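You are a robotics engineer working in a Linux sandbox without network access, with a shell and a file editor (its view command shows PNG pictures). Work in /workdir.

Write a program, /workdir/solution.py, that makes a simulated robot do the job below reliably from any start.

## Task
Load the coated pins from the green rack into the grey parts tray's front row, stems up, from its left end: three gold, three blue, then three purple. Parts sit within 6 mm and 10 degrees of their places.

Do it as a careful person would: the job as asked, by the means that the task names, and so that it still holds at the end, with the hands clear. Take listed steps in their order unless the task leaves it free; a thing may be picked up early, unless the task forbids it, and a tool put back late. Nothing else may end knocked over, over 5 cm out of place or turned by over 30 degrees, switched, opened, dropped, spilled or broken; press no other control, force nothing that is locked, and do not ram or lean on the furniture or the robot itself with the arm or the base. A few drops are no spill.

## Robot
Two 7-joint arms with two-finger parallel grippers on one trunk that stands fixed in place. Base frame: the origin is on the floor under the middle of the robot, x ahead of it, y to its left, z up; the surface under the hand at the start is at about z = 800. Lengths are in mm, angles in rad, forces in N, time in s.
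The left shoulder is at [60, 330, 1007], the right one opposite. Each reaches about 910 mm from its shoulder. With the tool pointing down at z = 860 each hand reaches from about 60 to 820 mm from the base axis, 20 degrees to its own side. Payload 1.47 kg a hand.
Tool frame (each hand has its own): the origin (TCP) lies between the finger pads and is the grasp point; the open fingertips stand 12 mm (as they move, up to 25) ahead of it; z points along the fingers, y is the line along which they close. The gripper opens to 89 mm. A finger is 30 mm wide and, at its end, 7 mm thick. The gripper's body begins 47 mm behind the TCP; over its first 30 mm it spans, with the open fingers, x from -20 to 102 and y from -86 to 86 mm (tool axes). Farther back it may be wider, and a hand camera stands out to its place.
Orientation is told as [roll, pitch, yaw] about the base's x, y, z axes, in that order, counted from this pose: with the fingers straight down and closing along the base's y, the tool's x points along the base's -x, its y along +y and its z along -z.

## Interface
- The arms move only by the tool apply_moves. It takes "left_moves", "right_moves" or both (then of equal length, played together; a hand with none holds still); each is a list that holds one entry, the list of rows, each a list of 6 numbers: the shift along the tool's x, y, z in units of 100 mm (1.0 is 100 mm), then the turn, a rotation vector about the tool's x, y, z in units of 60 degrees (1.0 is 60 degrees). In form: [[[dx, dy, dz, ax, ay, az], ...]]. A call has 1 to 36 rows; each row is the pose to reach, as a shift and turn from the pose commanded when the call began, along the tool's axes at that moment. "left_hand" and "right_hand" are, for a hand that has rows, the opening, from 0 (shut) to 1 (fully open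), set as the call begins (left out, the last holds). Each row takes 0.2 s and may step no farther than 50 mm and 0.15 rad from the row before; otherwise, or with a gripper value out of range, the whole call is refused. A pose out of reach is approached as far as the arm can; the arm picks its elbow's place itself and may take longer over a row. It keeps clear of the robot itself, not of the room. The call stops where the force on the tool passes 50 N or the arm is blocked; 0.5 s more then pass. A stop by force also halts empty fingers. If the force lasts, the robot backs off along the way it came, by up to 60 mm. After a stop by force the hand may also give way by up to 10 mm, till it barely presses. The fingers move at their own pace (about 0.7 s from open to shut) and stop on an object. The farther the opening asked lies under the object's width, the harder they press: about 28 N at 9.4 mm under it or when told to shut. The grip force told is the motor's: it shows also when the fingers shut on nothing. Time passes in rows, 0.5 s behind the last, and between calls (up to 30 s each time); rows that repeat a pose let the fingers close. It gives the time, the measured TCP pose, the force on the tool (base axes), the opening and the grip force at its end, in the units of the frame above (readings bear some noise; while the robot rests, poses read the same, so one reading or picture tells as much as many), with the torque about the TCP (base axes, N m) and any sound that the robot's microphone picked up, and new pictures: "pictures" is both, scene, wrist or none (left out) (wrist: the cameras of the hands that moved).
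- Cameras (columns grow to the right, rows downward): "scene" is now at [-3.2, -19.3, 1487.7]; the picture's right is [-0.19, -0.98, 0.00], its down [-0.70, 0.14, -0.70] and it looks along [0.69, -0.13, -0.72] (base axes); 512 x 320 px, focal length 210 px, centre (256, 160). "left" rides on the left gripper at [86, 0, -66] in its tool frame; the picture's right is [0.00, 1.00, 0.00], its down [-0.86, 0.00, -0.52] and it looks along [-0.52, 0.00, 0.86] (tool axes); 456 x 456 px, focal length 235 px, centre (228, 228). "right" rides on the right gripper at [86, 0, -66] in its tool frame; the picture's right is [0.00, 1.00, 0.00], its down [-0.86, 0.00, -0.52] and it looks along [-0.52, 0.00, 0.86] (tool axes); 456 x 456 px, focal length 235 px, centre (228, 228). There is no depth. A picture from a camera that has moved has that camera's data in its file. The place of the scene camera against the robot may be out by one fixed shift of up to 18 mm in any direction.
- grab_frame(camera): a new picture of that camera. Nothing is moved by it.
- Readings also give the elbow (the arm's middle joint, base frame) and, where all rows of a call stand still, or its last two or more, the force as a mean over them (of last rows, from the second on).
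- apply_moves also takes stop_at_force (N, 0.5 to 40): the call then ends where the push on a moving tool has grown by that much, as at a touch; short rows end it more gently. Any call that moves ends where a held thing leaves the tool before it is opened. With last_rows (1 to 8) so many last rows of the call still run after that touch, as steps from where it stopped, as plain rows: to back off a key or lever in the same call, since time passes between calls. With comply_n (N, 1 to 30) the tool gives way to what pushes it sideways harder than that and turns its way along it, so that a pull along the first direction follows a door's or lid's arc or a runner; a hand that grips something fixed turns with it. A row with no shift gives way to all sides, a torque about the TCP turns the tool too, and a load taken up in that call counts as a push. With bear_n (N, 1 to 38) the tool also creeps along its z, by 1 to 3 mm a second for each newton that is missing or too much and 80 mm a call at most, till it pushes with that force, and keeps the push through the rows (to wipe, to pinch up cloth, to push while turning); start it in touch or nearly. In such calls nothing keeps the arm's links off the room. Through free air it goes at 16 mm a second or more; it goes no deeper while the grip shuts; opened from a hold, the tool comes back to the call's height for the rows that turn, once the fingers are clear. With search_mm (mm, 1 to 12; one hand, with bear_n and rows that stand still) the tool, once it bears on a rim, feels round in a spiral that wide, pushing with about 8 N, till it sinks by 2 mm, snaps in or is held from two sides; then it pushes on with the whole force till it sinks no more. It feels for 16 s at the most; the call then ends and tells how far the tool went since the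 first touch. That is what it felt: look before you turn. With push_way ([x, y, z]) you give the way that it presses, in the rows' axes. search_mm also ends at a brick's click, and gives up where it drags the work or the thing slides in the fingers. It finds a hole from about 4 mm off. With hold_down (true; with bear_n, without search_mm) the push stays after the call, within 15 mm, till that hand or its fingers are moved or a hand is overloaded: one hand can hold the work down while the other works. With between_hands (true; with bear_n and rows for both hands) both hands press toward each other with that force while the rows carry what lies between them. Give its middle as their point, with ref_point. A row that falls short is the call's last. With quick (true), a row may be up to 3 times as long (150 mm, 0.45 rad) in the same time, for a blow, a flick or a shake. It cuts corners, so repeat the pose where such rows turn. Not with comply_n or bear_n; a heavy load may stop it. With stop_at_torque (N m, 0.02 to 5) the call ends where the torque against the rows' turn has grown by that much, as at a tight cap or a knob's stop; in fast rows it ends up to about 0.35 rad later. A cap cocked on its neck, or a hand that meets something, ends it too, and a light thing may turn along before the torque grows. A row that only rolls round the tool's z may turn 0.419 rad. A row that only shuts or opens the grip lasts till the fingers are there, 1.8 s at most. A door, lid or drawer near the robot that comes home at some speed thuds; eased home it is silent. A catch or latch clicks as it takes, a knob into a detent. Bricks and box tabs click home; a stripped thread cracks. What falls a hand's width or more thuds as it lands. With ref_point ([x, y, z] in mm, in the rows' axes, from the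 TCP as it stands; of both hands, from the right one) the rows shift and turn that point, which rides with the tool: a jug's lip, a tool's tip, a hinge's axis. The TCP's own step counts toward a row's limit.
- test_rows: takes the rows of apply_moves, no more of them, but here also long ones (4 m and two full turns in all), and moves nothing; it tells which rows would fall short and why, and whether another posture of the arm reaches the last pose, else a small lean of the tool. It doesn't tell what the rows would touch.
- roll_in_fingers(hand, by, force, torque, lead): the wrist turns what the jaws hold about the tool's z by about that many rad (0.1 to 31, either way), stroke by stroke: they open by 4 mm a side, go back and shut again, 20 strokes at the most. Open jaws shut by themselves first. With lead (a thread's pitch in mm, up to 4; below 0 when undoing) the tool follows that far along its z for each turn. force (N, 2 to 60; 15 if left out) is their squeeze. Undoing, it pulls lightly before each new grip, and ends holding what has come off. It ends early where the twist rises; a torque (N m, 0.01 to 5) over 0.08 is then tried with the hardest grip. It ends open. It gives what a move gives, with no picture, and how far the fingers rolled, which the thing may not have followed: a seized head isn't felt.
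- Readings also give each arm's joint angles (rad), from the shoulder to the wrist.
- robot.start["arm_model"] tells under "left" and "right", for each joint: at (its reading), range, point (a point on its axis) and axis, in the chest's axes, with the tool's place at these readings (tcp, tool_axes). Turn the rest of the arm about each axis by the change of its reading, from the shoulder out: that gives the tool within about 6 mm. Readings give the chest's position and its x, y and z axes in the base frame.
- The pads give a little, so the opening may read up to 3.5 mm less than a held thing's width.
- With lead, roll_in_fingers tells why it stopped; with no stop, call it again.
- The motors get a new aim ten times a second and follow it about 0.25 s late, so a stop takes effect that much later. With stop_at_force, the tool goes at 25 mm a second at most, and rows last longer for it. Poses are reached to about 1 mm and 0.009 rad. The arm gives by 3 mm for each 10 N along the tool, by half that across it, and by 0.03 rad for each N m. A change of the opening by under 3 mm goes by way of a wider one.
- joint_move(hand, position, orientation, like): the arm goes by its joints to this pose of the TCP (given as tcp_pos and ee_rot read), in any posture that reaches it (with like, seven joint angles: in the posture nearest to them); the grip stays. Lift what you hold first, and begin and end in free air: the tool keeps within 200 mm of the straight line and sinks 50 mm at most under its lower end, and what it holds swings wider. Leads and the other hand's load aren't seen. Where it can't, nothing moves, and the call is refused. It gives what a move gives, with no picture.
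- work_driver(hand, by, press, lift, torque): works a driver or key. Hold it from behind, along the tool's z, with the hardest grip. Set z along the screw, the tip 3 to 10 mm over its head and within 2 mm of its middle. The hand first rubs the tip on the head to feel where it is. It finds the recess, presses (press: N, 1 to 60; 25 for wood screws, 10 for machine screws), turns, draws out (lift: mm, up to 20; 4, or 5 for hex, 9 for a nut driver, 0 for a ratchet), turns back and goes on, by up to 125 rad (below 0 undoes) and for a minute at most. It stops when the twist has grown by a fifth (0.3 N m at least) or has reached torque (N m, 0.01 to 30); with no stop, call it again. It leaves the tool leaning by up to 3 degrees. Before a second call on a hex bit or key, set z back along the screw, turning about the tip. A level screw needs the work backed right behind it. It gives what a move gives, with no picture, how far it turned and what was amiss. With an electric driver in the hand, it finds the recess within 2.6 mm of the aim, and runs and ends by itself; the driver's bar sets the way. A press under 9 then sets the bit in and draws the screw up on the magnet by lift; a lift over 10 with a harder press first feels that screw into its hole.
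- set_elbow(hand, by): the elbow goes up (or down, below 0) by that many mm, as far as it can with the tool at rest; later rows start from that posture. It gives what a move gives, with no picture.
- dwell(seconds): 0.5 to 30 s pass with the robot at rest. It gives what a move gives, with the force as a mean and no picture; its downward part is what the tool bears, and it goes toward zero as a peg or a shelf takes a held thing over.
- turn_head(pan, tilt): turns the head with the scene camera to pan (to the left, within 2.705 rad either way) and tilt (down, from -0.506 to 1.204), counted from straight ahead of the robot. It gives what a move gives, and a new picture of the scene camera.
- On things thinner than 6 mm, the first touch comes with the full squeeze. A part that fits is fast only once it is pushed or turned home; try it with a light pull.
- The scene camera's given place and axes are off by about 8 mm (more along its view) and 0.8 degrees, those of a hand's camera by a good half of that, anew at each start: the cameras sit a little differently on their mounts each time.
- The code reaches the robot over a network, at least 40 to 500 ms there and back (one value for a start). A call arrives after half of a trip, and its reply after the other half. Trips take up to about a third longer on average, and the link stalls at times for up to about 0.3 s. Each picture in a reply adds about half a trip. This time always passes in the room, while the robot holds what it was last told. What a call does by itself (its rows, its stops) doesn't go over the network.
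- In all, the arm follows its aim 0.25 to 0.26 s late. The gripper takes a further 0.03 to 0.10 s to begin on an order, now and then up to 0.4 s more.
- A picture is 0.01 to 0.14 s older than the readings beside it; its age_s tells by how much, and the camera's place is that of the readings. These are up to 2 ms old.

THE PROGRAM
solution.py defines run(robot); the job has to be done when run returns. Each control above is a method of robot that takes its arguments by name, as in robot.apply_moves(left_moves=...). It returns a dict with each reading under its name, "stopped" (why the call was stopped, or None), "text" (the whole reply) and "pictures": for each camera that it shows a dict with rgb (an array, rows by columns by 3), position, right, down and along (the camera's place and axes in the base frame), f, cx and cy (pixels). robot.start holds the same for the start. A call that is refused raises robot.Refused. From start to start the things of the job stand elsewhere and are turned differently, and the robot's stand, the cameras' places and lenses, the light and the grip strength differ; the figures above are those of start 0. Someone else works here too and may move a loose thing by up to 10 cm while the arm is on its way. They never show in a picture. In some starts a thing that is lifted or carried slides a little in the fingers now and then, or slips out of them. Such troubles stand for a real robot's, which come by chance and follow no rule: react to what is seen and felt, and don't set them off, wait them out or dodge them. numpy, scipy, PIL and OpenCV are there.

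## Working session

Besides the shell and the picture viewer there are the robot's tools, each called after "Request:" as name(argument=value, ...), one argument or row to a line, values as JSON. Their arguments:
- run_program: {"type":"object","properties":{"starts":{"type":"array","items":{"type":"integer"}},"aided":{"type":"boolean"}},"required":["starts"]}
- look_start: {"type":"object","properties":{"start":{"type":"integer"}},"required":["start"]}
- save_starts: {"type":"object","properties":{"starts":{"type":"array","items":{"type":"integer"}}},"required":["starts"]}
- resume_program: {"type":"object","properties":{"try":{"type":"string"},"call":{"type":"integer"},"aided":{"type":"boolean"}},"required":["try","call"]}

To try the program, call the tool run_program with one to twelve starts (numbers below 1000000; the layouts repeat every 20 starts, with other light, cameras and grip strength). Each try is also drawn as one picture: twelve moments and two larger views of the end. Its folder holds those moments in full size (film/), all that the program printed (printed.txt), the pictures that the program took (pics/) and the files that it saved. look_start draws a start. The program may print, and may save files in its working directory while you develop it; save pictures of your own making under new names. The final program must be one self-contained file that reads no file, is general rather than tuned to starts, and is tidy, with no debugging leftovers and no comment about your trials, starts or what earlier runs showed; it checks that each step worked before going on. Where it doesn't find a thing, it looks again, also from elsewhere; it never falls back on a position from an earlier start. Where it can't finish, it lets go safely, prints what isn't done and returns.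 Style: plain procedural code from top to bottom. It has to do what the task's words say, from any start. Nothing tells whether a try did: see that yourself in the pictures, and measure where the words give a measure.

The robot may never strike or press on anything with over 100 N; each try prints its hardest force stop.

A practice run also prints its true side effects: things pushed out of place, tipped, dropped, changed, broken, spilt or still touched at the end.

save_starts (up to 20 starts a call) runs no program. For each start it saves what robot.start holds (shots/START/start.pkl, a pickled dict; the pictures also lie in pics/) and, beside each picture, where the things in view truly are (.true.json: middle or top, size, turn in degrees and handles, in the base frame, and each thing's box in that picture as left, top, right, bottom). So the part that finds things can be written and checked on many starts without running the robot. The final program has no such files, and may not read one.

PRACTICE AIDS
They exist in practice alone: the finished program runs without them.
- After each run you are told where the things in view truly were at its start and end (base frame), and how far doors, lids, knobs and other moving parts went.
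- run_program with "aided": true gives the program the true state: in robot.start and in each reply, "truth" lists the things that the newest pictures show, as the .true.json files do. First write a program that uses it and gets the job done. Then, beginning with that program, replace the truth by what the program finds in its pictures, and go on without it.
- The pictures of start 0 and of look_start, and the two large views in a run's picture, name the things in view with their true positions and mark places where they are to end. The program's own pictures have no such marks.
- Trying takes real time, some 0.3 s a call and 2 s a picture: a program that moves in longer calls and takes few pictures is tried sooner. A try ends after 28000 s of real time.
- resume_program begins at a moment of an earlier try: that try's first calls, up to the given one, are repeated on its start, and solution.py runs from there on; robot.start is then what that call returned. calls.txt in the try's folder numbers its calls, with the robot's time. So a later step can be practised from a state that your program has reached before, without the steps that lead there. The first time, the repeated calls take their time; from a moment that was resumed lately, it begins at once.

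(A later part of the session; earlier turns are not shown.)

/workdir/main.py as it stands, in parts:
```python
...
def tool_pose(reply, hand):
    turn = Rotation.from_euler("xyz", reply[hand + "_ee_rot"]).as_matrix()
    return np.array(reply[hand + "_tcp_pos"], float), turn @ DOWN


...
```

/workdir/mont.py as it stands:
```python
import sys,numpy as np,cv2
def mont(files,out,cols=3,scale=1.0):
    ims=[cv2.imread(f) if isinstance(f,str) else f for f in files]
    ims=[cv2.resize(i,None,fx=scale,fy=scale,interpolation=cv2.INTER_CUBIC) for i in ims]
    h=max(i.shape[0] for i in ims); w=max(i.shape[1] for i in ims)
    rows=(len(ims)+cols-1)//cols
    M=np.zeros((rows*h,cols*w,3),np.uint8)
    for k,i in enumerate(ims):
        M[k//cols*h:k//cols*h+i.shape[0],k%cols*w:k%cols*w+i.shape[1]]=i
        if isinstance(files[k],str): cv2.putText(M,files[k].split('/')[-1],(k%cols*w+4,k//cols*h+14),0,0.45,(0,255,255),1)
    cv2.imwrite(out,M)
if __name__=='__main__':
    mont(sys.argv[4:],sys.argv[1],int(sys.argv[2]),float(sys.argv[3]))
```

Request:
run_program(
  starts=[8,9,10,11,12,13],
)

```text
start 8: the program ran to its end; ended at 737 s after 421 calls; force stops 0; side effects: none; picture: runs/010_start8/film.png
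truly, at the start (base frame, mm): coated pin middle [612.0, 21.0, 840.0], turned -90.0 degrees; coated pin middle [544.0, 21.0, 840.0], turned -90.0 degrees; coated pin middle [680.0, 21.0, 840.0], turned -90.0 degrees; coated pin middle [578.0, 21.0, 840.0], turned -90.0 degrees; coated pin middle [646.0, 21.0, 840.0], turned -90.0 degrees; coated pin middle [544.0, -13.0, 840.0], turned -90.0 degrees; coated pin middle [578.0, -13.0, 840.0], turned -90.0 degrees; coated pin middle [646.0, -13.0, 840.0], turned -90.0 degrees; coated pin middle [612.0, -13.0, 840.0], turned -90.0 degrees; pin rack middle [615.0, 120.0, 812.0], turned -90.0 degrees; infeed rack middle [612.0, 4.0, 812.0], turned -90.0 degrees; parts tray middle [660.0, -256.0, 820.0], turned -89.0 degrees
truly, at the end (base frame, mm): coated pin middle [532.0, -162.0, 855.0], turned -10.0 degrees; coated pin middle [531.0, -142.0, 855.0], turned -91.0 degrees; coated pin middle [531.0, -183.0, 855.0], turned -4.0 degrees; coated pin middle [533.0, -223.0, 855.0], turned 0.0 degrees; coated pin middle [533.0, -243.0, 855.0], turned 0.0 degrees; coated pin middle [532.0, -203.0, 855.0], turned -4.0 degrees; coated pin middle [534.0, -264.0, 855.0], turned 0.0 degrees; coated pin middle [534.0, -305.0, 855.0], turned 0.0 degrees; coated pin middle [534.0, -284.0, 855.0], turned 14.0 degrees
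All nine pins are seen in their places.

start 9: the program ran to its end; ended at 421 s after 135 calls; force stops 0; side effects: none; picture: runs/010_start9/film.png
truly, at the start (base frame, mm): coated pin middle [612.0, 171.0, 840.0], turned -90.0 degrees; coated pin middle [544.0, 171.0, 840.0], turned -90.0 degrees; coated pin middle [680.0, 171.0, 840.0], turned -90.0 degrees; coated pin middle [578.0, 171.0, 840.0], turned -90.0 degrees; coated pin middle [646.0, 171.0, 840.0], turned -90.0 degrees; coated pin middle [544.0, 137.0, 840.0], turned -90.0 degrees; coated pin middle [578.0, 137.0, 840.0], turned -90.0 degrees; coated pin middle [646.0, 137.0, 840.0], turned -90.0 degrees; coated pin middle [612.0, 137.0, 840.0], turned -90.0 degrees; infeed rack middle [612.0, 154.0, 812.0], turned -90.0 degrees; parts tray middle [660.0, -106.0, 820.0], turned -89.0 degrees; pin rack middle [615.0, 270.0, 812.0], turned -90.0 degrees; steel pin middle [723.0, -69.0, 855.0], turned 115.0 degrees; steel pin middle [723.0, -90.0, 855.0], turned 152.0 degrees; steel pin middle [723.0, -49.0, 855.0], turned 78.0 degrees; steel pin middle [724.0, -110.0, 855.0], turned -171.0 degrees
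truly, at the end (base frame, mm): coated pin middle [530.0, -11.0, 855.0], turned -166.0 degrees; coated pin middle [531.0, 9.0, 855.0], turned -180.0 degrees; coated pin middle [527.0, -33.0, 846.0], turned -54.0 degrees; coated pin middle [578.0, 171.0, 840.0], turned -90.0 degrees; coated pin middle [646.0, 171.0, 840.0], turned -90.0 degrees; coated pin middle [544.0, 137.0, 840.0], turned -90.0 degrees; coated pin middle [578.0, 137.0, 840.0], turned -90.0 degrees; coated pin middle [646.0, 137.0, 840.0], turned -90.0 degrees; coated pin middle [612.0, 137.0, 840.0], turned -90.0 degrees; pin rack middle [615.0, 270.0, 812.0], turned -90.0 degrees
Not done, as no further pin could be found and gripped. Still open, counted from the left: place 3 (gold), place 4 (blue), place 5 (blue), place 6 (blue), place 7 (purple), place 8 (purple), place 9 (purple)

start 10: the program ran to its end; ended at 564 s after 235 calls; force stops 0; side effects: none; picture: runs/010_start10/film.png
truly, at the start (base frame, mm): coated pin middle [662.0, 71.0, 840.0], turned -90.0 degrees; coated pin middle [594.0, 71.0, 840.0], turned -90.0 degrees; coated pin middle [730.0, 71.0, 840.0], turned -90.0 degrees; coated pin middle [628.0, 71.0, 840.0], turned -90.0 degrees; coated pin middle [696.0, 71.0, 840.0], turned -90.0 degrees; coated pin middle [594.0, 37.0, 840.0], turned -90.0 degrees; coated pin middle [628.0, 37.0, 840.0], turned -90.0 degrees; coated pin middle [696.0, 37.0, 840.0], turned -90.0 degrees; coated pin middle [662.0, 37.0, 840.0], turned -90.0 degrees; parts tray middle [710.0, -206.0, 820.0], turned -89.0 degrees
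truly, at the end (base frame, mm): coated pin middle [581.0, -93.0, 855.0], turned 82.0 degrees; coated pin middle [582.0, -112.0, 855.0], turned -13.0 degrees; coated pin middle [582.0, -133.0, 855.0], turned 0.0 degrees; coated pin middle [582.0, -172.0, 855.0], turned -1.0 degrees; coated pin middle [583.0, -193.0, 855.0], turned -7.0 degrees; coated pin middle [583.0, -153.0, 855.0], turned 0.0 degrees; coated pin middle [584.0, -214.0, 855.0], turned 0.0 degrees; coated pin middle [584.0, -254.0, 855.0], turned -8.0 degrees; coated pin middle [584.0, -234.0, 855.0], turned 0.0 degrees
All nine pins are seen in their places.

start 11: the program ran to its end; ended at 454 s after 194 calls; force stops 0; side effects: none; picture: runs/010_start11/film.png
truly, at the start (base frame, mm): coated pin middle [662.0, 171.0, 840.0], turned -90.0 degrees; coated pin middle [594.0, 171.0, 840.0], turned -90.0 degrees; coated pin middle [730.0, 171.0, 840.0], turned -90.0 degrees; coated pin middle [628.0, 171.0, 840.0], turned -90.0 degrees; coated pin middle [696.0, 171.0, 840.0], turned -90.0 degrees; coated pin middle [594.0, 137.0, 840.0], turned -90.0 degrees; coated pin middle [628.0, 137.0, 840.0], turned -90.0 degrees; coated pin middle [696.0, 137.0, 840.0], turned -90.0 degrees; coated pin middle [662.0, 137.0, 840.0], turned -90.0 degrees; parts tray middle [710.0, -106.0, 820.0], turned -89.0 degrees
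truly, at the end (base frame, mm): coated pin middle [582.0, -11.0, 855.0], turned 175.0 degrees; coated pin middle [582.0, 9.0, 855.0], turned 172.0 degrees; coated pin middle [582.0, -32.0, 855.0], turned 180.0 degrees; coated pin middle [583.0, -72.0, 855.0], turned -180.0 degrees; coated pin middle [583.0, -93.0, 855.0], turned 180.0 degrees; coated pin middle [582.0, -52.0, 855.0], turned 134.0 degrees; coated pin middle [584.0, -114.0, 855.0], turned -180.0 degrees; coated pin middle [584.0, -153.0, 855.0], turned -180.0 degrees; coated pin middle [584.0, -133.0, 855.0], turned -180.0 degrees
All nine pins are seen in their places.

start 12: the program ran to its end; ended at 391 s after 179 calls; force stops 0; side effects: none; picture: runs/010_start12/film.png
truly, at the start (base frame, mm): coated pin middle [612.0, 171.0, 840.0], turned -90.0 degrees; coated pin middle [544.0, 171.0, 840.0], turned -90.0 degrees; coated pin middle [680.0, 171.0, 840.0], turned -90.0 degrees; coated pin middle [578.0, 171.0, 840.0], turned -90.0 degrees; coated pin middle [646.0, 171.0, 840.0], turned -90.0 degrees; coated pin middle [544.0, 137.0, 840.0], turned -90.0 degrees; coated pin middle [578.0, 137.0, 840.0], turned -90.0 degrees; coated pin middle [646.0, 137.0, 840.0], turned -90.0 degrees; coated pin middle [612.0, 137.0, 840.0], turned -90.0 degrees; parts tray middle [660.0, -106.0, 820.0], turned -89.0 degrees; pin rack middle [615.0, 270.0, 812.0], turned -90.0 degrees; steel pin middle [723.0, -90.0, 855.0], turned 152.0 degrees; steel pin middle [724.0, -110.0, 855.0], turned -171.0 degrees; steel pin middle [723.0, -70.0, 855.0], turned 115.0 degrees; steel pin middle [724.0, -131.0, 855.0], turned -134.0 degrees; infeed rack middle [612.0, 154.0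, 812.0], turned -90.0 degrees
truly, at the end (base frame, mm): coated pin middle [532.0, -13.0, 855.0], turned -179.0 degrees; coated pin middle [530.0, 8.0, 855.0], turned -179.0 degrees; coated pin middle [532.0, -33.0, 855.0], turned -180.0 degrees; coated pin middle [532.0, -74.0, 855.0], turned -179.0 degrees; coated pin middle [532.0, -94.0, 855.0], turned 180.0 degrees; coated pin middle [531.0, -52.0, 855.0], turned 180.0 degrees; coated pin middle [532.0, -113.0, 855.0], turned 180.0 degrees; coated pin middle [534.0, -155.0, 855.0], turned 179.0 degrees; coated pin middle [533.0, -133.0, 855.0], turned -180.0 degrees; pin rack middle [615.0, 270.0, 812.0], turned -90.0 degrees
All nine pins are seen in their places.

start 13: the program ran to its end; ended at 424 s after 182 calls; force stops 0; side effects: none; picture: runs/010_start13/film.png
truly, at the start (base frame, mm): coated pin middle [662.0, 71.0, 840.0], turned -90.0 degrees; coated pin middle [594.0, 71.0, 840.0], turned -90.0 degrees; coated pin middle [730.0, 71.0, 840.0], turned -90.0 degrees; coated pin middle [628.0, 71.0, 840.0], turned -90.0 degrees; coated pin middle [696.0, 71.0, 840.0], turned -90.0 degrees; coated pin middle [594.0, 37.0, 840.0], turned -90.0 degrees; coated pin middle [628.0, 37.0, 840.0], turned -90.0 degrees; coated pin middle [696.0, 37.0, 840.0], turned -90.0 degrees; coated pin middle [662.0, 37.0, 840.0], turned -90.0 degrees; infeed rack middle [662.0, 54.0, 812.0], turned -90.0 degrees; parts tray middle [710.0, -206.0, 820.0], turned -89.0 degrees; pin rack middle [665.0, 170.0, 812.0], turned -90.0 degrees
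truly, at the end (base frame, mm): coated pin middle [582.0, -112.0, 855.0], turned 1.0 degrees; coated pin middle [581.0, -92.0, 855.0], turned 0.0 degrees; coated pin middle [582.0, -133.0, 855.0], turned 1.0 degrees; coated pin middle [583.0, -173.0, 855.0], turned -12.0 degrees; coated pin middle [583.0, -194.0, 855.0], turned 0.0 degrees; coated pin middle [582.0, -153.0, 855.0], turned 0.0 degrees; coated pin middle [584.0, -214.0, 855.0], turned 15.0 degrees; coated pin middle [584.0, -253.0, 855.0], turned 0.0 degrees; coated pin middle [584.0, -233.0, 855.0], turned 0.0 degrees
All nine pins are seen in their places.
```

```bash
cd /workdir && grep -v "< settle" runs/010_start9/out.txt | sed -n '48,175p' | cut -c1-330 | sed 's/the force on the tool changed by as much as//'
```

```text
37 take/settle l t 93.0 [615.2, 171.0, 907.1] F [0.0, 0.1, -0.8] op 19.6 0.0  
38 take l t 96.1 [615.2, 172.2, 852.3] F [0.2, 0.0, 0.9] op 19.6 0.1  
39 take l t 97.9 [615.2, 171.9, 852.4] F [0.2, -1.6, 0.2] op 11.8 28.3  
40 take l t 99.8 [615.1, 171.1, 874.5] F [-0.2, 0.6, -0.5] op 11.8 27.5  
  < take (True {colour=gold width=12.0 foot=[-2.7, 0.0, 44.0] axis=[-0.0, 0.0, -1.0]}) cpu 0.4
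41 seat/carry_over l t 104.8 [533.2, -15.2, 929.3] F [0.1, 0.0, -0.5] op 11.8 27.7  
  < carry_over [531.7, -11.7, 840.1] cpu 0.1
42 seat/settle l t 106.1 [530.7, -14.1, 928.7] F [-0.1, -0.1, -0.8] op 11.8 28.2  
43 seat/settle l t 107.3 [531.6, -15.1, 929.0] F [-0.3, -0.6, -0.8] op 11.8 28.1  
44 seat/settle l t 108.4 [531.8, -14.2, 928.8] F [-0.5, -0.4, -0.4] op 11.8 27.6  
45 put/seat l t 111.0 [532.2, -14.3, 891.9] F [0.8, -0.2, 0.3] op 11.8 27.8  
46 seat/settle l t 112.1 [530.8, -14.4, 891.3] F [-0.4, -0.6, -0.5] op 11.8 28.1  
47 seat/settle l t 113.3 [532.4, -14.7, 890.8] F [0.3, 0.7, -0.4] op 11.8 28.1  
48 seat/settle l t 114.4 [532.3, -14.6, 890.8] F [-0.5, 0.3, -0.8] op 11.8 28.0  
49 put/seat l t 117.2 [530.2, -14.7, 867.4] F [-0.1, -0.6, 1.8] op 11.8 28.2  
  < seat True cpu 0.2
50 put/let_go l t 118.5 [531.1, -14.4, 866.8] F [-0.7, 0.2, 0.7] op 19.6 0.1  
51 put/let_go l t 120.5 [532.1, -13.5, 916.7] F [0.2, 1.1, 0.2] op 19.6 0.2  
  < let_go None cpu 0.0
52 put l t 124.6 [409.1, -13.0, 933.8] F [-0.1, -1.0, -0.1] op 19.6 0.0  
  < put (True 0.9) cpu 0.3
  < next_plan {cost=1.3 hand=left place=2 foot=[-3.0, 0.0, 44.0] tcp=[683.5, 171.5, 852.0] attitude=(180 0) goal={cost=0.0 hole=(0 2) tcp=[532.0, -35.1, 867.1] attitude=(90 -0.0)}} cpu 0.8
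54 take l t 129.3 [684.5, 172.5, 905.5] F [-0.2, 0.1, -1.1] op 19.6 0.1  
55 take/settle l t 131.0 [682.9, 171.4, 906.5] F [-0.4, 0.1, 0.3] op 19.6 0.0  
56 take/settle l t 132.1 [682.9, 171.6, 907.7] F [0.0, -0.8, -0.4] op 19.6 0.0  
57 take/settle l t 133.3 [683.7, 170.7, 906.8] F [0.2, -0.2, 0.3] op 19.6 0.0  
58 take l t 136.4 [682.2, 171.8, 851.1] F [-0.1, 0.1, -0.6] op 19.6 0.1  
59 take l t 137.8 [682.3, 171.6, 851.3] F [-0.6, -0.3, -0.9] op 12.0 27.9  
60 take l t 139.7 [682.2, 171.9, 873.3] F [-0.4, 0.5, 0.0] op 12.0 27.9  
  < take (True {colour=gold width=12.0 foot=[-1.4, 0.0, 43.1] axis=[-0.0, 0.0, -1.0]}) cpu 0.4
61 seat/carry_over l t 144.7 [532.9, -32.5, 928.5] F [0.1, -1.2, -0.1] op 0.0 22.6 stopped in row 20 (left hand): the held thing left the tool; the commanded  
  < carry_over None cpu 0.0
  < seat False cpu 0.0
  < put (False 0.9) cpu 0.0
62 locate_tray l t 149.0 [501.0, -61.9, 990.1] F [0.2, -0.3, -0.4] op 20.0 0.0  
  < locate_tray (True [531.3, 8.5, 840.1] 1.11) cpu 0.5
63 survey_rack l t 152.0 [528.0, 98.6, 1009.7] F [0.2, -0.5, 0.1] op 20.0 0.1  
64 survey_rack/survey l t 154.1 [536.3, 154.4, 940.7] F [0.7, -0.5, 0.1] op 20.0 0.1  
65 survey_rack/survey l t 156.3 [475.4, 224.5, 934.7] F [0.0, 1.1, -1.1] op 20.0 0.1  
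66 survey_rack/survey l t 158.8 [473.6, 83.3, 936.2] F [0.9, -0.7, 0.5] op 20.0 0.1  
  < survey g[531.3, 8.5, 855.6]0.84 g[531.7, -11.8, 855.6]0.90 g[524.4, -30.9, 848.7][38.4, 88.5, 26.3]0.68 b[646.2, 171.3, 840.8]0.97 b[578.3, 171.2, 841.1]0.96 b[544.6, 137.5, 839.9]0.93 p[646.4, 137.3, 840.6]0.82 p[612.4, 137.2, 840.7]0.81 p[578.5, 137.2, 840.6]0.79 cpu 6.9
  < survey_rack (True ((612.09 153.94 35.0 85.0 1.57) (615.09 269.94 63.0 38.0 1.57))) cpu 7.0
67 search/survey l t 167.8 [456.2, -32.4, 939.5] F [0.1, 0.3, -0.5] op 20.0 0.0  
68 search/survey l t 170.0 [397.7, 37.7, 934.3] F [-0.1, -0.4, -0.1] op 20.0 0.1  
69 search/survey l t 172.5 [396.6, -102.8, 935.1] F [-0.3, 0.0, -0.6] op 20.0 0.0  
  < survey b[646.2, 171.3, 840.8]0.97 b[578.3, 171.2, 841.1]0.96 b[544.6, 137.5, 839.9]0.93 p[646.4, 137.3, 840.6]0.82 p[612.4, 137.2, 840.7]0.81 p[578.5, 137.2, 840.6]0.79 g[531.4, 8.6, 855.7]0.82 g[531.6, -11.7, 855.5]0.86 g[523.1, -35.1, 848.5][38.4, 88.5, 26.3]0.65 cpu 11.7
  < search None cpu 11.7
  < next_plan {cost=27.04 hand=left place=2 foot=[-34.5, 0.0, 27.2] tcp=[524.3, -32.3, 867.1] attitude=(246.51 0) goal={cost=20.0 hole=(0 4) tcp=[515.8, -72.8, 863.5] attitude=(180 74.74)}} cpu 1.1
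71 take l t 189.0 [524.2, -32.0, 922.6] F [0.4, 0.7, 0.4] op 20.0 0.2  
72 take l t 192.9 [524.9, -32.5, 876.8] F [-1.0, 0.3, 1.0] op 20.0 0.1 stopped in row 12 (left hand):   
73 take l t 194.1 [524.5, -32.3, 876.9] F [-0.3, -0.2, 1.1] op 20.0 0.1  
74 take/let_go l t 195.2 [524.6, -32.2, 876.9] F [-0.2, 0.0, -0.4] op 20.0 0.1  
75 take/let_go l t 197.2 [525.3, -30.7, 927.6] F [-0.7, 0.0, 0.2] op 20.0 0.1  
  < let_go None cpu 0.0
  < take (False None) cpu 0.6
76 locate_tray l t 200.7 [500.4, -61.5, 989.8] F [-0.3, -0.1, -0.4] op 20.0 0.1  
  < locate_tray (True [531.3, 8.4, 840.1] 1.13) cpu 0.4
77 survey_rack l t 203.6 [529.7, 99.0, 1008.9] F [-0.5, 0.5, -0.2] op 20.0 0.0  
78 survey_rack/survey l t 205.7 [534.1, 154.4, 939.5] F [-0.6, -0.8, -0.1] op 20.0 0.1  
79 survey_rack/survey l t 207.8 [475.1, 225.5, 934.7] F [0.7, 0.4, 0.0] op 20.0 0.1  
80 survey_rack/survey l t 210.4 [474.9, 84.1, 935.1] F [0.0, 0.1, 0.6] op 20.0 0.0  
  < survey g[531.3, 8.4, 855.6]0.82 g[531.7, -11.9, 855.6]0.86 g[524.6, -31.7, 847.1][35.7, 89.1, 28.0]0.67 b[646.0, 171.3, 840.8]0.97 b[578.0, 171.1, 841.3]0.96 b[544.4, 137.4, 840.3]0.93 p[646.3, 137.3, 840.7]0.82 p[612.3, 137.2, 840.7]0.81 p[578.3, 137.2, 840.6]0.78 cpu 5.8
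  < survey_rack (True ((612.42 152.93 35.0 85.0 1.57) (615.42 270.93 63.0 38.0 1.57))) cpu 5.9
81 search/survey l t 218.3 [448.7, -35.3, 942.9] F [0.5, -0.8, 0.2] op 20.0 0.1  
82 search/survey l t 220.6 [388.4, 37.8, 933.5] F [-0.7, 0.9, 0.3] op 20.0 0.0  
83 search/survey l t 223.2 [384.0, -105.3, 934.6] F [-0.8, -0.1, -0.1] op 20.0 0.0  
  < survey b[646.0, 171.3, 840.8]0.97 b[578.0, 171.1, 841.3]0.96 b[544.4, 137.4, 840.3]0.93 p[646.3, 137.3, 840.7]0.82 p[612.3, 137.2, 840.7]0.81 p[578.3, 137.2, 840.6]0.78 g[531.3, 8.6, 855.7]0.83 g[531.5, -11.7, 855.5]0.83 g[523.2, -34.9, 847.7][35.7, 89.1, 28.0]0.66 cpu 10.6
  < search None cpu 10.6
  < next_plan {cost=28.7 hand=left place=2 foot=[-34.6, 0.0, 24.3] tcp=[522.7, -36.1, 868.6] attitude=(248.15 10) goal={cost=22.63 hole=(0 4) tcp=[512.5, -72.9, 860.1] attitude=(180 83.76)}} cpu 0.9
85 take l t 238.4 [524.0, -34.9, 925.1] F [0.1, 0.2, -1.0] op 20.0 0.1  
86 take/settle l t 240.1 [521.2, -35.8, 923.4] F [0.5, -0.6, -0.5] op 20.0 0.0  
87 take l t 243.4 [521.9, -36.9, 873.9] F [-0.1, -0.4, 1.0] op 20.0 0.0 stopped in row 13 (left hand):   
88 take l t 244.6 [521.4, -37.1, 874.4] F [-0.8, -0.5, 0.3] op 20.0 0.1  
89 take/let_go l t 245.8 [521.5, -36.9, 874.4] F [0.3, -0.4, -0.6] op 20.0 0.0  
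90 take/let_go l t 247.7 [522.8, -36.7, 925.6] F [-0.7, -0.6, 0.5] op 20.0 0.1  
  < let_go None cpu 0.0
  < take (False None) cpu 0.4
91 locate_tray l t 251.3 [500.2, -61.6, 987.7] F [-0.1, -0.7, -0.7] op 20.0 0.0  
  < locate_tray (True [530.9, 8.4, 840.1] 1.14) cpu 0.3
92 survey_rack l t 254.0 [526.3, 96.5, 1010.1] F [-0.4, 0.9, -0.3] op 20.0 0.0  
93 survey_rack/survey l t 256.2 [536.3, 155.3, 941.4] F [0.4, 0.1, -0.4] op 20.0 0.1  
94 survey_rack/survey l t 258.3 [475.9, 225.5, 934.0] F [0.1, -0.9, -0.8] op 20.0 0.1  
95 survey_rack/survey l t 260.8 [477.0, 82.5, 936.3] F [0.0, 0.2, -0.4] op 20.0 0.1  
  < survey g[530.9, 8.4, 855.6]0.83 g[531.3, -11.9, 855.6]0.83 g[525.6, -37.0, 834.6][-69.5, -71.9, 0.0]0.68 b[646.3, 171.3, 840.6]0.97 b[578.3, 171.1, 841.1]0.96 b[544.5, 137.4, 840.2]0.94 p[646.5, 137.2, 840.6]0.82 p[612.6, 137.1, 840.5]0.82 p[578.5, 137.1, 840.5]0.78 cpu 7.3
  < survey_rack (True ((612.09 153.93 35.0 85.0 1.57) (615.09 269.93 63.0 38.0 1.57))) cpu 7.4
96 search/survey l t 270.3 [446.8, -33.9, 940.4] F [0.4, 0.0, -0.6] op 20.0 0.1  
97 search/survey l t 272.4 [386.1, 35.6, 935.4] F [0.5, 0.5, -0.3] op 20.0 0.0  
98 search/survey l t 274.7 [387.7, -104.1, 932.2] F [-0.8, -0.6, 0.1] op 20.0 0.1  
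  < survey b[646.3, 171.3, 840.6]0.97 b[578.3, 171.1, 841.1]0.96 b[544.5, 137.4, 840.2]0.94 p[646.5, 137.2, 840.6]0.82 p[612.6, 137.1, 840.5]0.82 p[578.5, 137.1, 840.5]0.78 g[531.0, 8.6, 855.7]0.85 g[531.2, -11.7, 855.5]0.87 g[527.1, -31.4, 843.5][-69.5, -71.9, -0.0]0.74 b[558.7, 154.4, 861.5][-63.9, -76.9, -0.0]0.63 cpu 6.2
99 search/survey l t 283.9 [481.0, 155.9, 940.5] F [0.4, 0.1, -0.4] op 20.0 0.0  
100 search/survey l t 286.1 [421.2, 222.9, 934.7] F [0.8, 0.1, -0.5] op 20.0 0.1  
101 search/survey l t 288.4 [423.1, 83.2, 936.0] F [0.6, -0.8, 0.3] op 20.0 0.1  
  < survey g[531.0, 8.6, 855.7]0.85 g[531.2, -11.7, 855.5]0.87 g[527.1, -31.4, 843.5][-69.5, -71.9, -0.0]0.74 b[646.0, 171.4, 841.3]0.97 b[578.3, 171.3, 841.2]0.97 b[544.5, 137.4, 840.6]0.96 p[647.0, 137.4, 841.6]0.86 p[612.7, 137.3, 840.7]0.85 p[578.6, 137.2, 840.6]0.82 cpu 2.7
  < search None cpu 8.9
  < next_plan None cpu 3.6
102 locate_tray l t 297.0 [502.6, -60.2, 989.4] F [-0.4, -1.0, -0.3] op 20.0 0.1  
  < locate_tray (True [531.3, 8.6, 840.1] 1.1) cpu 0.4
103 survey_rack l t 299.8 [527.7, 99.6, 1009.3] F [0.5, 0.0, 0.6] op 20.0 0.1  
104 survey_rack/survey l t 302.0 [534.8, 153.4, 941.6] F [1.0, 0.1, 0.6] op 20.0 0.0  
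105 survey_rack/survey l t 304.2 [475.8, 222.3, 936.0] F [0.1, 0.2, 0.0] op 20.0 0.1  
106 survey_rack/survey l t 306.5 [472.3, 80.9, 933.7] F [-1.0, 0.0, -0.4] op 20.0 0.1  
  < survey g[531.3, 8.6, 855.6]0.85 g[531.7, -11.8, 855.6]0.87 g[532.1, -0.8, 864.3][-29.6, -95.5, 0.0]0.79 b[646.3, 171.2, 840.4]0.97 b[578.2, 171.1, 841.1]0.97 b[544.4, 137.4, 840.0]0.94 p[646.5, 137.2, 840.4]0.82 p[612.5, 137.0, 840.4]0.81 p[578.4, 137.1, 840.4]0.78 cpu 5.1
  < survey_rack (True ((612.31 152.94 35.0 86.0 1.57) (614.93 269.72 38.54 64.2 0.02))) cpu 5.3
107 search/survey l t 313.8 [448.4, -34.6, 939.5] F [1.4, -0.6, 0.3] op 20.0 0.1  
108 search/survey l t 315.9 [386.9, 37.5, 934.6] F [0.4, -0.5, 0.6] op 20.0 0.0  
109 search/survey l t 318.5 [388.3, -103.7, 934.7] F [0.0, 0.5, -0.3] op 20.0 0.0  
  < survey b[646.3, 171.2, 840.4]0.97 b[578.2, 171.1, 841.1]0.97 b[544.4, 137.4, 840.0]0.94 p[646.5, 137.2, 840.4]0.82 p[612.5, 137.0, 840.4]0.81 p[578.4, 137.1, 840.4]0.78 g[531.3, 8.7, 855.7]0.85 g[531.6, -11.6, 855.5]0.87 g[527.2, -32.6, 846.3][-80.8, -58.9, 0.0]0.94 cpu 5.9
  < search None cpu 5.9
  < next_plan None cpu 4.1
110 locate_tray l t 330.6 [500.3, -60.9, 989.8] F [0.4, -0.2, 0.7] op 20.0 0.1  
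  < locate_tray (True [531.2, 8.4, 840.1] 1.11) cpu 0.4
111 survey_rack l t 333.4 [526.5, 97.9, 1009.0] F [0.8, -0.1, -0.6] op 20.0 0.1  
112 survey_rack/survey l t 335.5 [535.7, 154.1, 940.8] F [0.0, 0.3, 1.0] op 20.0 0.1  
113 survey_rack/survey l t 337.6 [476.5, 225.2, 934.9] F [-0.1, -0.2, -1.0] op 20.0 0.0  
114 survey_rack/survey l t 340.2 [476.5, 83.7, 936.7] F [0.5, 0.2, 0.0] op 20.0 0.0  
  < survey g[531.2, 8.4, 855.6]0.85 g[531.6, -11.9, 855.6]0.87 g[525.5, -28.4, 850.7][32.9, 94.4, 0.0]0.69 b[646.2, 171.3, 841.0]0.97 b[578.3, 171.1, 841.3]0.95 b[544.5, 137.6, 840.2]0.92 p[646.3, 137.4, 840.9]0.82 p[612.4, 137.2, 840.9]0.80 p[578.5, 137.2, 840.9]0.79 cpu 6.3
  < survey_rack (True ((612.3 153.73 35.0 85.0 1.57) (615.3 269.73 63.0 38.0 1.57))) cpu 6.4
115 search/survey l t 348.6 [447.4, -35.4, 937.3] F [0.1, -0.4, 0.4] op 20.0 0.0  
116 search/survey l t 350.8 [386.9, 36.5, 934.9] F [0.5, -0.1, -1.2] op 20.0 0.0  
117 search/survey l t 353.3 [387.8, -103.5, 934.5] F [-0.6, -0.5, -0.5] op 20.0 0.1  
  < survey b[646.2, 171.3, 841.0]0.97 b[578.3, 171.1, 841.3]0.95 b[544.5, 137.6, 840.2]0.92 p[646.3, 137.4, 840.9]0.82 p[612.4, 137.2, 840.9]0.80 p[578.5, 137.2, 840.9]0.79 g[531.2, 8.6, 855.7]0.83 g[531.5, -11.7, 855.5]0.86 g[523.7, -35.2, 850.1][32.9, 94.4, 0.0]0.62 cpu 7.9
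  < search None cpu 7.9
  < next_plan {cost=13.97 hand=left place=2 foot=[-34.6, 0.0, 25.5] tcp=[525.7, -29.5, 869.2] attitude=(250.78 -10) goal={cost=5.25 hole=(0 2) tcp=[518.4, -45.7, 861.6] attitude=(225 80.0)}} cpu 0.9
119 take l t 366.1 [525.8, -29.9, 925.2] F [-0.4, -0.6, -0.6] op 20.0 0.1  
120 take/settle l t 368.0 [522.5, -28.2, 923.3] F [1.3, -0.9, 0.2] op 20.0 0.0  
121 take/settle l t 369.2 [520.8, -27.4, 924.3] F [-0.3, 0.5, 0.1] op 20.0 0.0  
122 take/settle l t 370.3 [521.7, -28.3, 923.5] F [0.1, -0.2, -0.3] op 20.0 0.1  
123 take l t 373.5 [521.7, -28.9, 879.0] F [-0.8, -0.1, 1.5] op 20.0 0.0 stopped in row 12 (left hand):   
```

```bash
cd /workdir && cat > show.py <<'E'
import pickle,sys,numpy as np,cv2
from mont import mont
def load(run): return {r.get('n',0):r for r in pickle.load(open(run+'/log.pkl','rb'))}
if __name__=='__main__':
    L=load(sys.argv[1]); ims=[]
    crop=int(sys.argv[2])
    for n in map(int,sys.argv[3:]):
        r=L[n]; im=list(r['pictures'].values())[0]['rgb'][...,::-1]
        a=(456-crop)//2
        im=cv2.resize(im[a:a+crop,a:a+crop],(600,600),interpolation=cv2.INTER_CUBIC)
        cv2.putText(im,str(n),(5,20),0,0.7,(0,255,255),2); ims.append(im)
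    mont(ims,'m.png',3,1)
E
python3 show.py runs/010_start9 400 67 68 69 107 108 109
```

```text
(no output)
```

View /workdir/m.png

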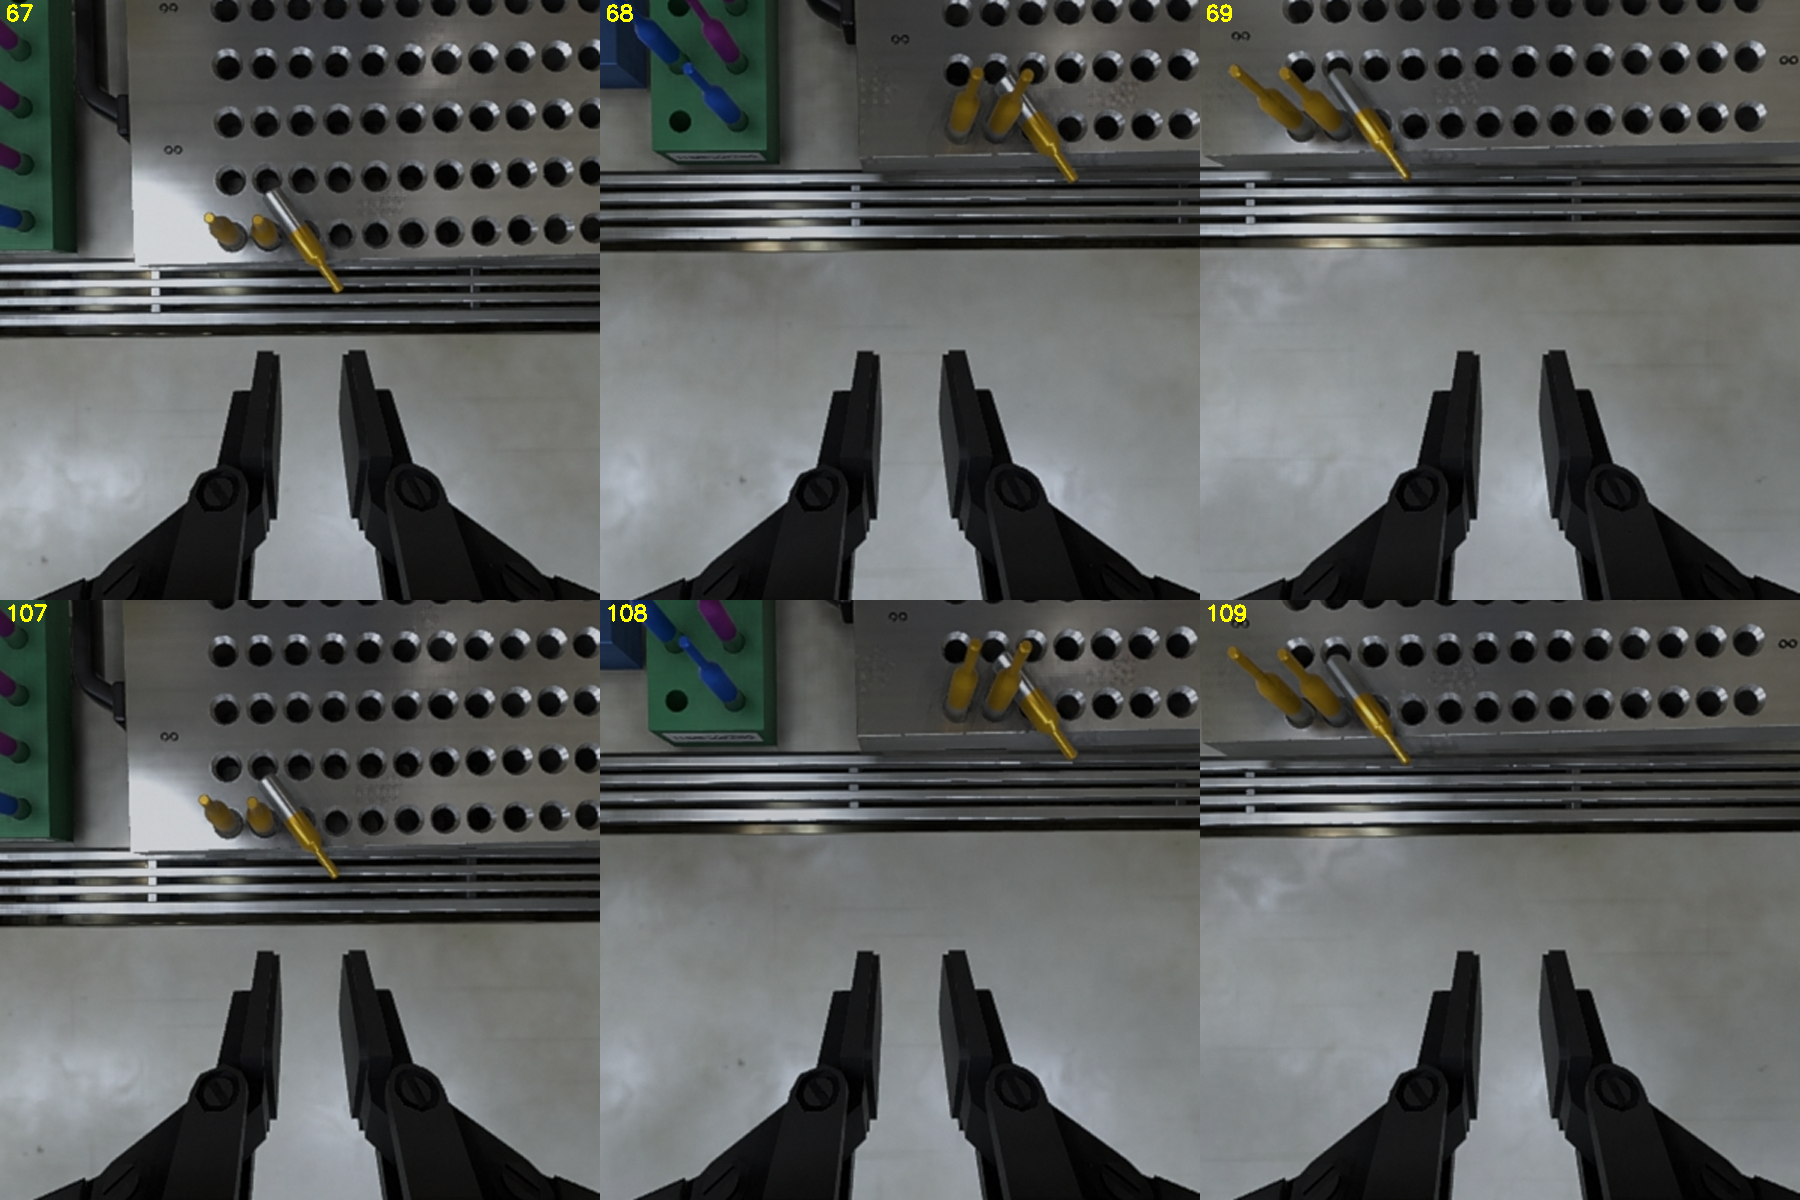

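```bash
cd /workdir; cat > t_cmd.py <<'E'
import pickle,sys,numpy as np
from main import *
np.set_printoptions(precision=2,suppress=True,linewidth=200)
for run in sys.argv[1:]:
    L=pickle.load(open(run+'/log.pkl','rb'))[1:]
    E=[];prev=None;same=[]
    for r in L:
        if 'cmd' not in r: continue
        if r['stopped']: break
        h='left' if 'left_moves' in r['args'] else 'right'
        p,R=tool_pose(r,h); e=np.r_[p-r['cmd'][0],np.degrees(Rotation.from_matrix(R@r['cmd'][1].T).as_rotvec())]
        E.append((r['tag'].split('/')[-1],e))
    for t in ('settle','take','carry_over','calibrate','survey'):
        a=np.array([e for k,e in E if k==t])
        if len(a): print(run[-7:],t,len(a),a.mean(0),a.std(0))
    if run==sys.argv[1]:
        for k,e in E[10:36]: print(k,e)
E
python3 t_cmd.py runs/010_start9 runs/010_start12 runs/010_start13; for s in 8 10 11 12 13; do echo == $s; grep -E "< (walled|seat F|put \(F|take \(F|search|lay|measure)|left the" runs/010_start$s/out.txt | cut -c1-150; done
```

```text
_start9 settle 9 [ 0.32 -0.37 -0.3   0.02 -0.03  0.06] [0.27 0.51 0.43 0.13 0.05 0.16]
_start9 take 4 [-0.08 -0.28  0.08 -0.02  0.04  0.04] [0.58 0.56 0.16 0.06 0.05 0.  ]
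_start9 carry_over 1 [-0.13 -0.32 -0.21 -0.06  0.02  0.22] [0. 0. 0. 0. 0. 0.]
_start9 calibrate 5 [ 0.29  0.51 -0.24  0.07 -0.01  0.08] [0.62 1.15 0.65 0.15 0.11 0.08]
_start9 survey 3 [-0.09 -1.02  0.15  0.14  0.04 -0.04] [0.5  1.04 0.41 0.16 0.07 0.07]
survey [-0.47 -0.91  0.36  0.14  0.04 -0.04]
survey [ 0.62 -2.35  0.52  0.34  0.13  0.05]
take [0.79 0.36 0.19 0.05 0.13 0.03]
settle [ 0.29  0.23  0.53 -0.24  0.01  0.12]
settle [ 0.88  0.01 -0.24 -0.01 -0.04  0.21]
settle [ 0.08 -0.31 -1.1   0.11 -0.1   0.3 ]
take [-0.14 -0.93 -0.16 -0.01  0.01  0.04]
take [-0.14 -0.73  0.04 -0.01  0.01  0.04]
take [-0.83  0.17  0.24 -0.12  0.02  0.04]
carry_over [-0.13 -0.32 -0.21 -0.06  0.02  0.22]
settle [ 0.47 -0.91 -0.31  0.05  0.01 -0.11]
settle [-0.13 -0.4  -0.51  0.11  0.02  0.08]
settle [ 0.47  0.11 -0.11  0.17  0.02  0.26]
seat [ 0.27 -0.27 -0.61  0.23  0.01 -0.02]
settle [ 0.17  0.14 -0.41 -0.11  0.01 -0.12]
settle [ 0.37 -1.15 -0.6   0.18 -0.1  -0.11]
settle [ 0.28 -1.04  0.1  -0.05 -0.1  -0.1 ]
start12 settle 36 [-0.25  0.43  0.41 -0.01  0.05 -0.02] [0.57 0.66 0.55 0.17 0.15 0.19]
start12 take 24 [-0.17  0.31  0.49  0.04 -0.03 -0.04] [0.67 0.52 0.55 0.14 0.12 0.1 ]
start12 carry_over 6 [-0.26 -0.03  0.91 -0.   -0.06  0.01] [0.43 0.64 0.53 0.05 0.09 0.11]
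start12 calibrate 5 [-0.21  0.08 -0.59 -0.01  0.   -0.02] [0.5  0.21 0.45 0.14 0.1  0.09]
start12 survey 3 [-0.69 -0.31 -0.51  0.06  0.06 -0.16] [0.08 0.74 0.17 0.11 0.07 0.03]
start13 settle 7 [-0.1   0.37 -0.68  0.02 -0.01  0.01] [0.21 0.6  0.64 0.11 0.12 0.17]
start13 take 4 [ 0.04 -0.09 -0.74  0.01  0.12 -0.  ] [0.35 0.35 1.02 0.2  0.05 0.04]
start13 carry_over 1 [-0.8   0.3  -0.85  0.04  0.04 -0.05] [0. 0. 0. 0. 0. 0.]
start13 calibrate 5 [ 0.17  0.16  0.04 -0.02 -0.07 -0.06] [0.16 0.58 0.31 0.05 0.06 0.08]
start13 survey 3 [ 0.71  0.03 -0.84  0.11  0.02 -0.03] [0.46 0.75 0.9  0.11 0.12 0.07]
== 8
  < walled_in False cpu 0.0
  < walled_in False cpu 0.0
  < walled_in False cpu 0.0
  < walled_in False cpu 0.0
  < walled_in False cpu 0.0
  < walled_in False cpu 0.0
  < walled_in False cpu 0.0
  < seat False cpu 0.4
95 put/lay_down r t 161.2 [361.8, -145.8, 888.7] F [-0.5, 0.4, 0.3] op 0.0 20.5 stopped in row 19 (right hand): the held thing left the tool; the comm
  < lay_down [361.8, -145.8, 888.7] cpu 0.0
  < put (False 0.8) cpu 0.4
  < search None cpu 7.3
  < walled_in False cpu 0.0
  < walled_in False cpu 0.0
  < walled_in False cpu 0.0
  < walled_in False cpu 0.0
  < walled_in False cpu 0.0
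  < walled_in False cpu 0.0
  < walled_in False cpu 0.0
  < walled_in False cpu 0.0
  < walled_in False cpu 0.0
  < walled_in False cpu 0.0
  < walled_in False cpu 0.0
  < walled_in False cpu 0.0
  < walled_in False cpu 0.0
  < walled_in False cpu 0.0
  < seat False cpu 0.3
  < lay_down [361.3, -144.3, 844.7] cpu 0.0
  < put (False 0.88) cpu 0.3
  < search None cpu 8.8
  < walled_in False cpu 0.0
  < walled_in False cpu 0.0
== 10
39 seat/carry_over r t 121.3 [579.3, -140.9, 939.2] F [0.3, 0.1, 0.4] op 0.0 22.5 stopped in row 19 (right hand): the held thing left the tool; the co
  < seat False cpu 0.0
  < put (False 0.85) cpu 0.0
  < search None cpu 5.2
  < walled_in False cpu 0.0
  < walled_in False cpu 0.0
  < walled_in False cpu 0.0
  < walled_in False cpu 0.0
  < walled_in False cpu 0.0
  < walled_in False cpu 0.0
== 11
  < walled_in True cpu 0.0
77 seat/carry_over l t 181.4 [615.4, -44.9, 962.9] F [-0.8, -0.7, 0.0] op 0.0 20.6 stopped in row 17 (left hand): the held thing left the tool; the co
  < seat False cpu 0.0
  < put (False 0.88) cpu 0.0
  < search None cpu 4.6
== 12
  < walled_in False cpu 0.0
== 13
  < walled_in False cpu 0.0
```

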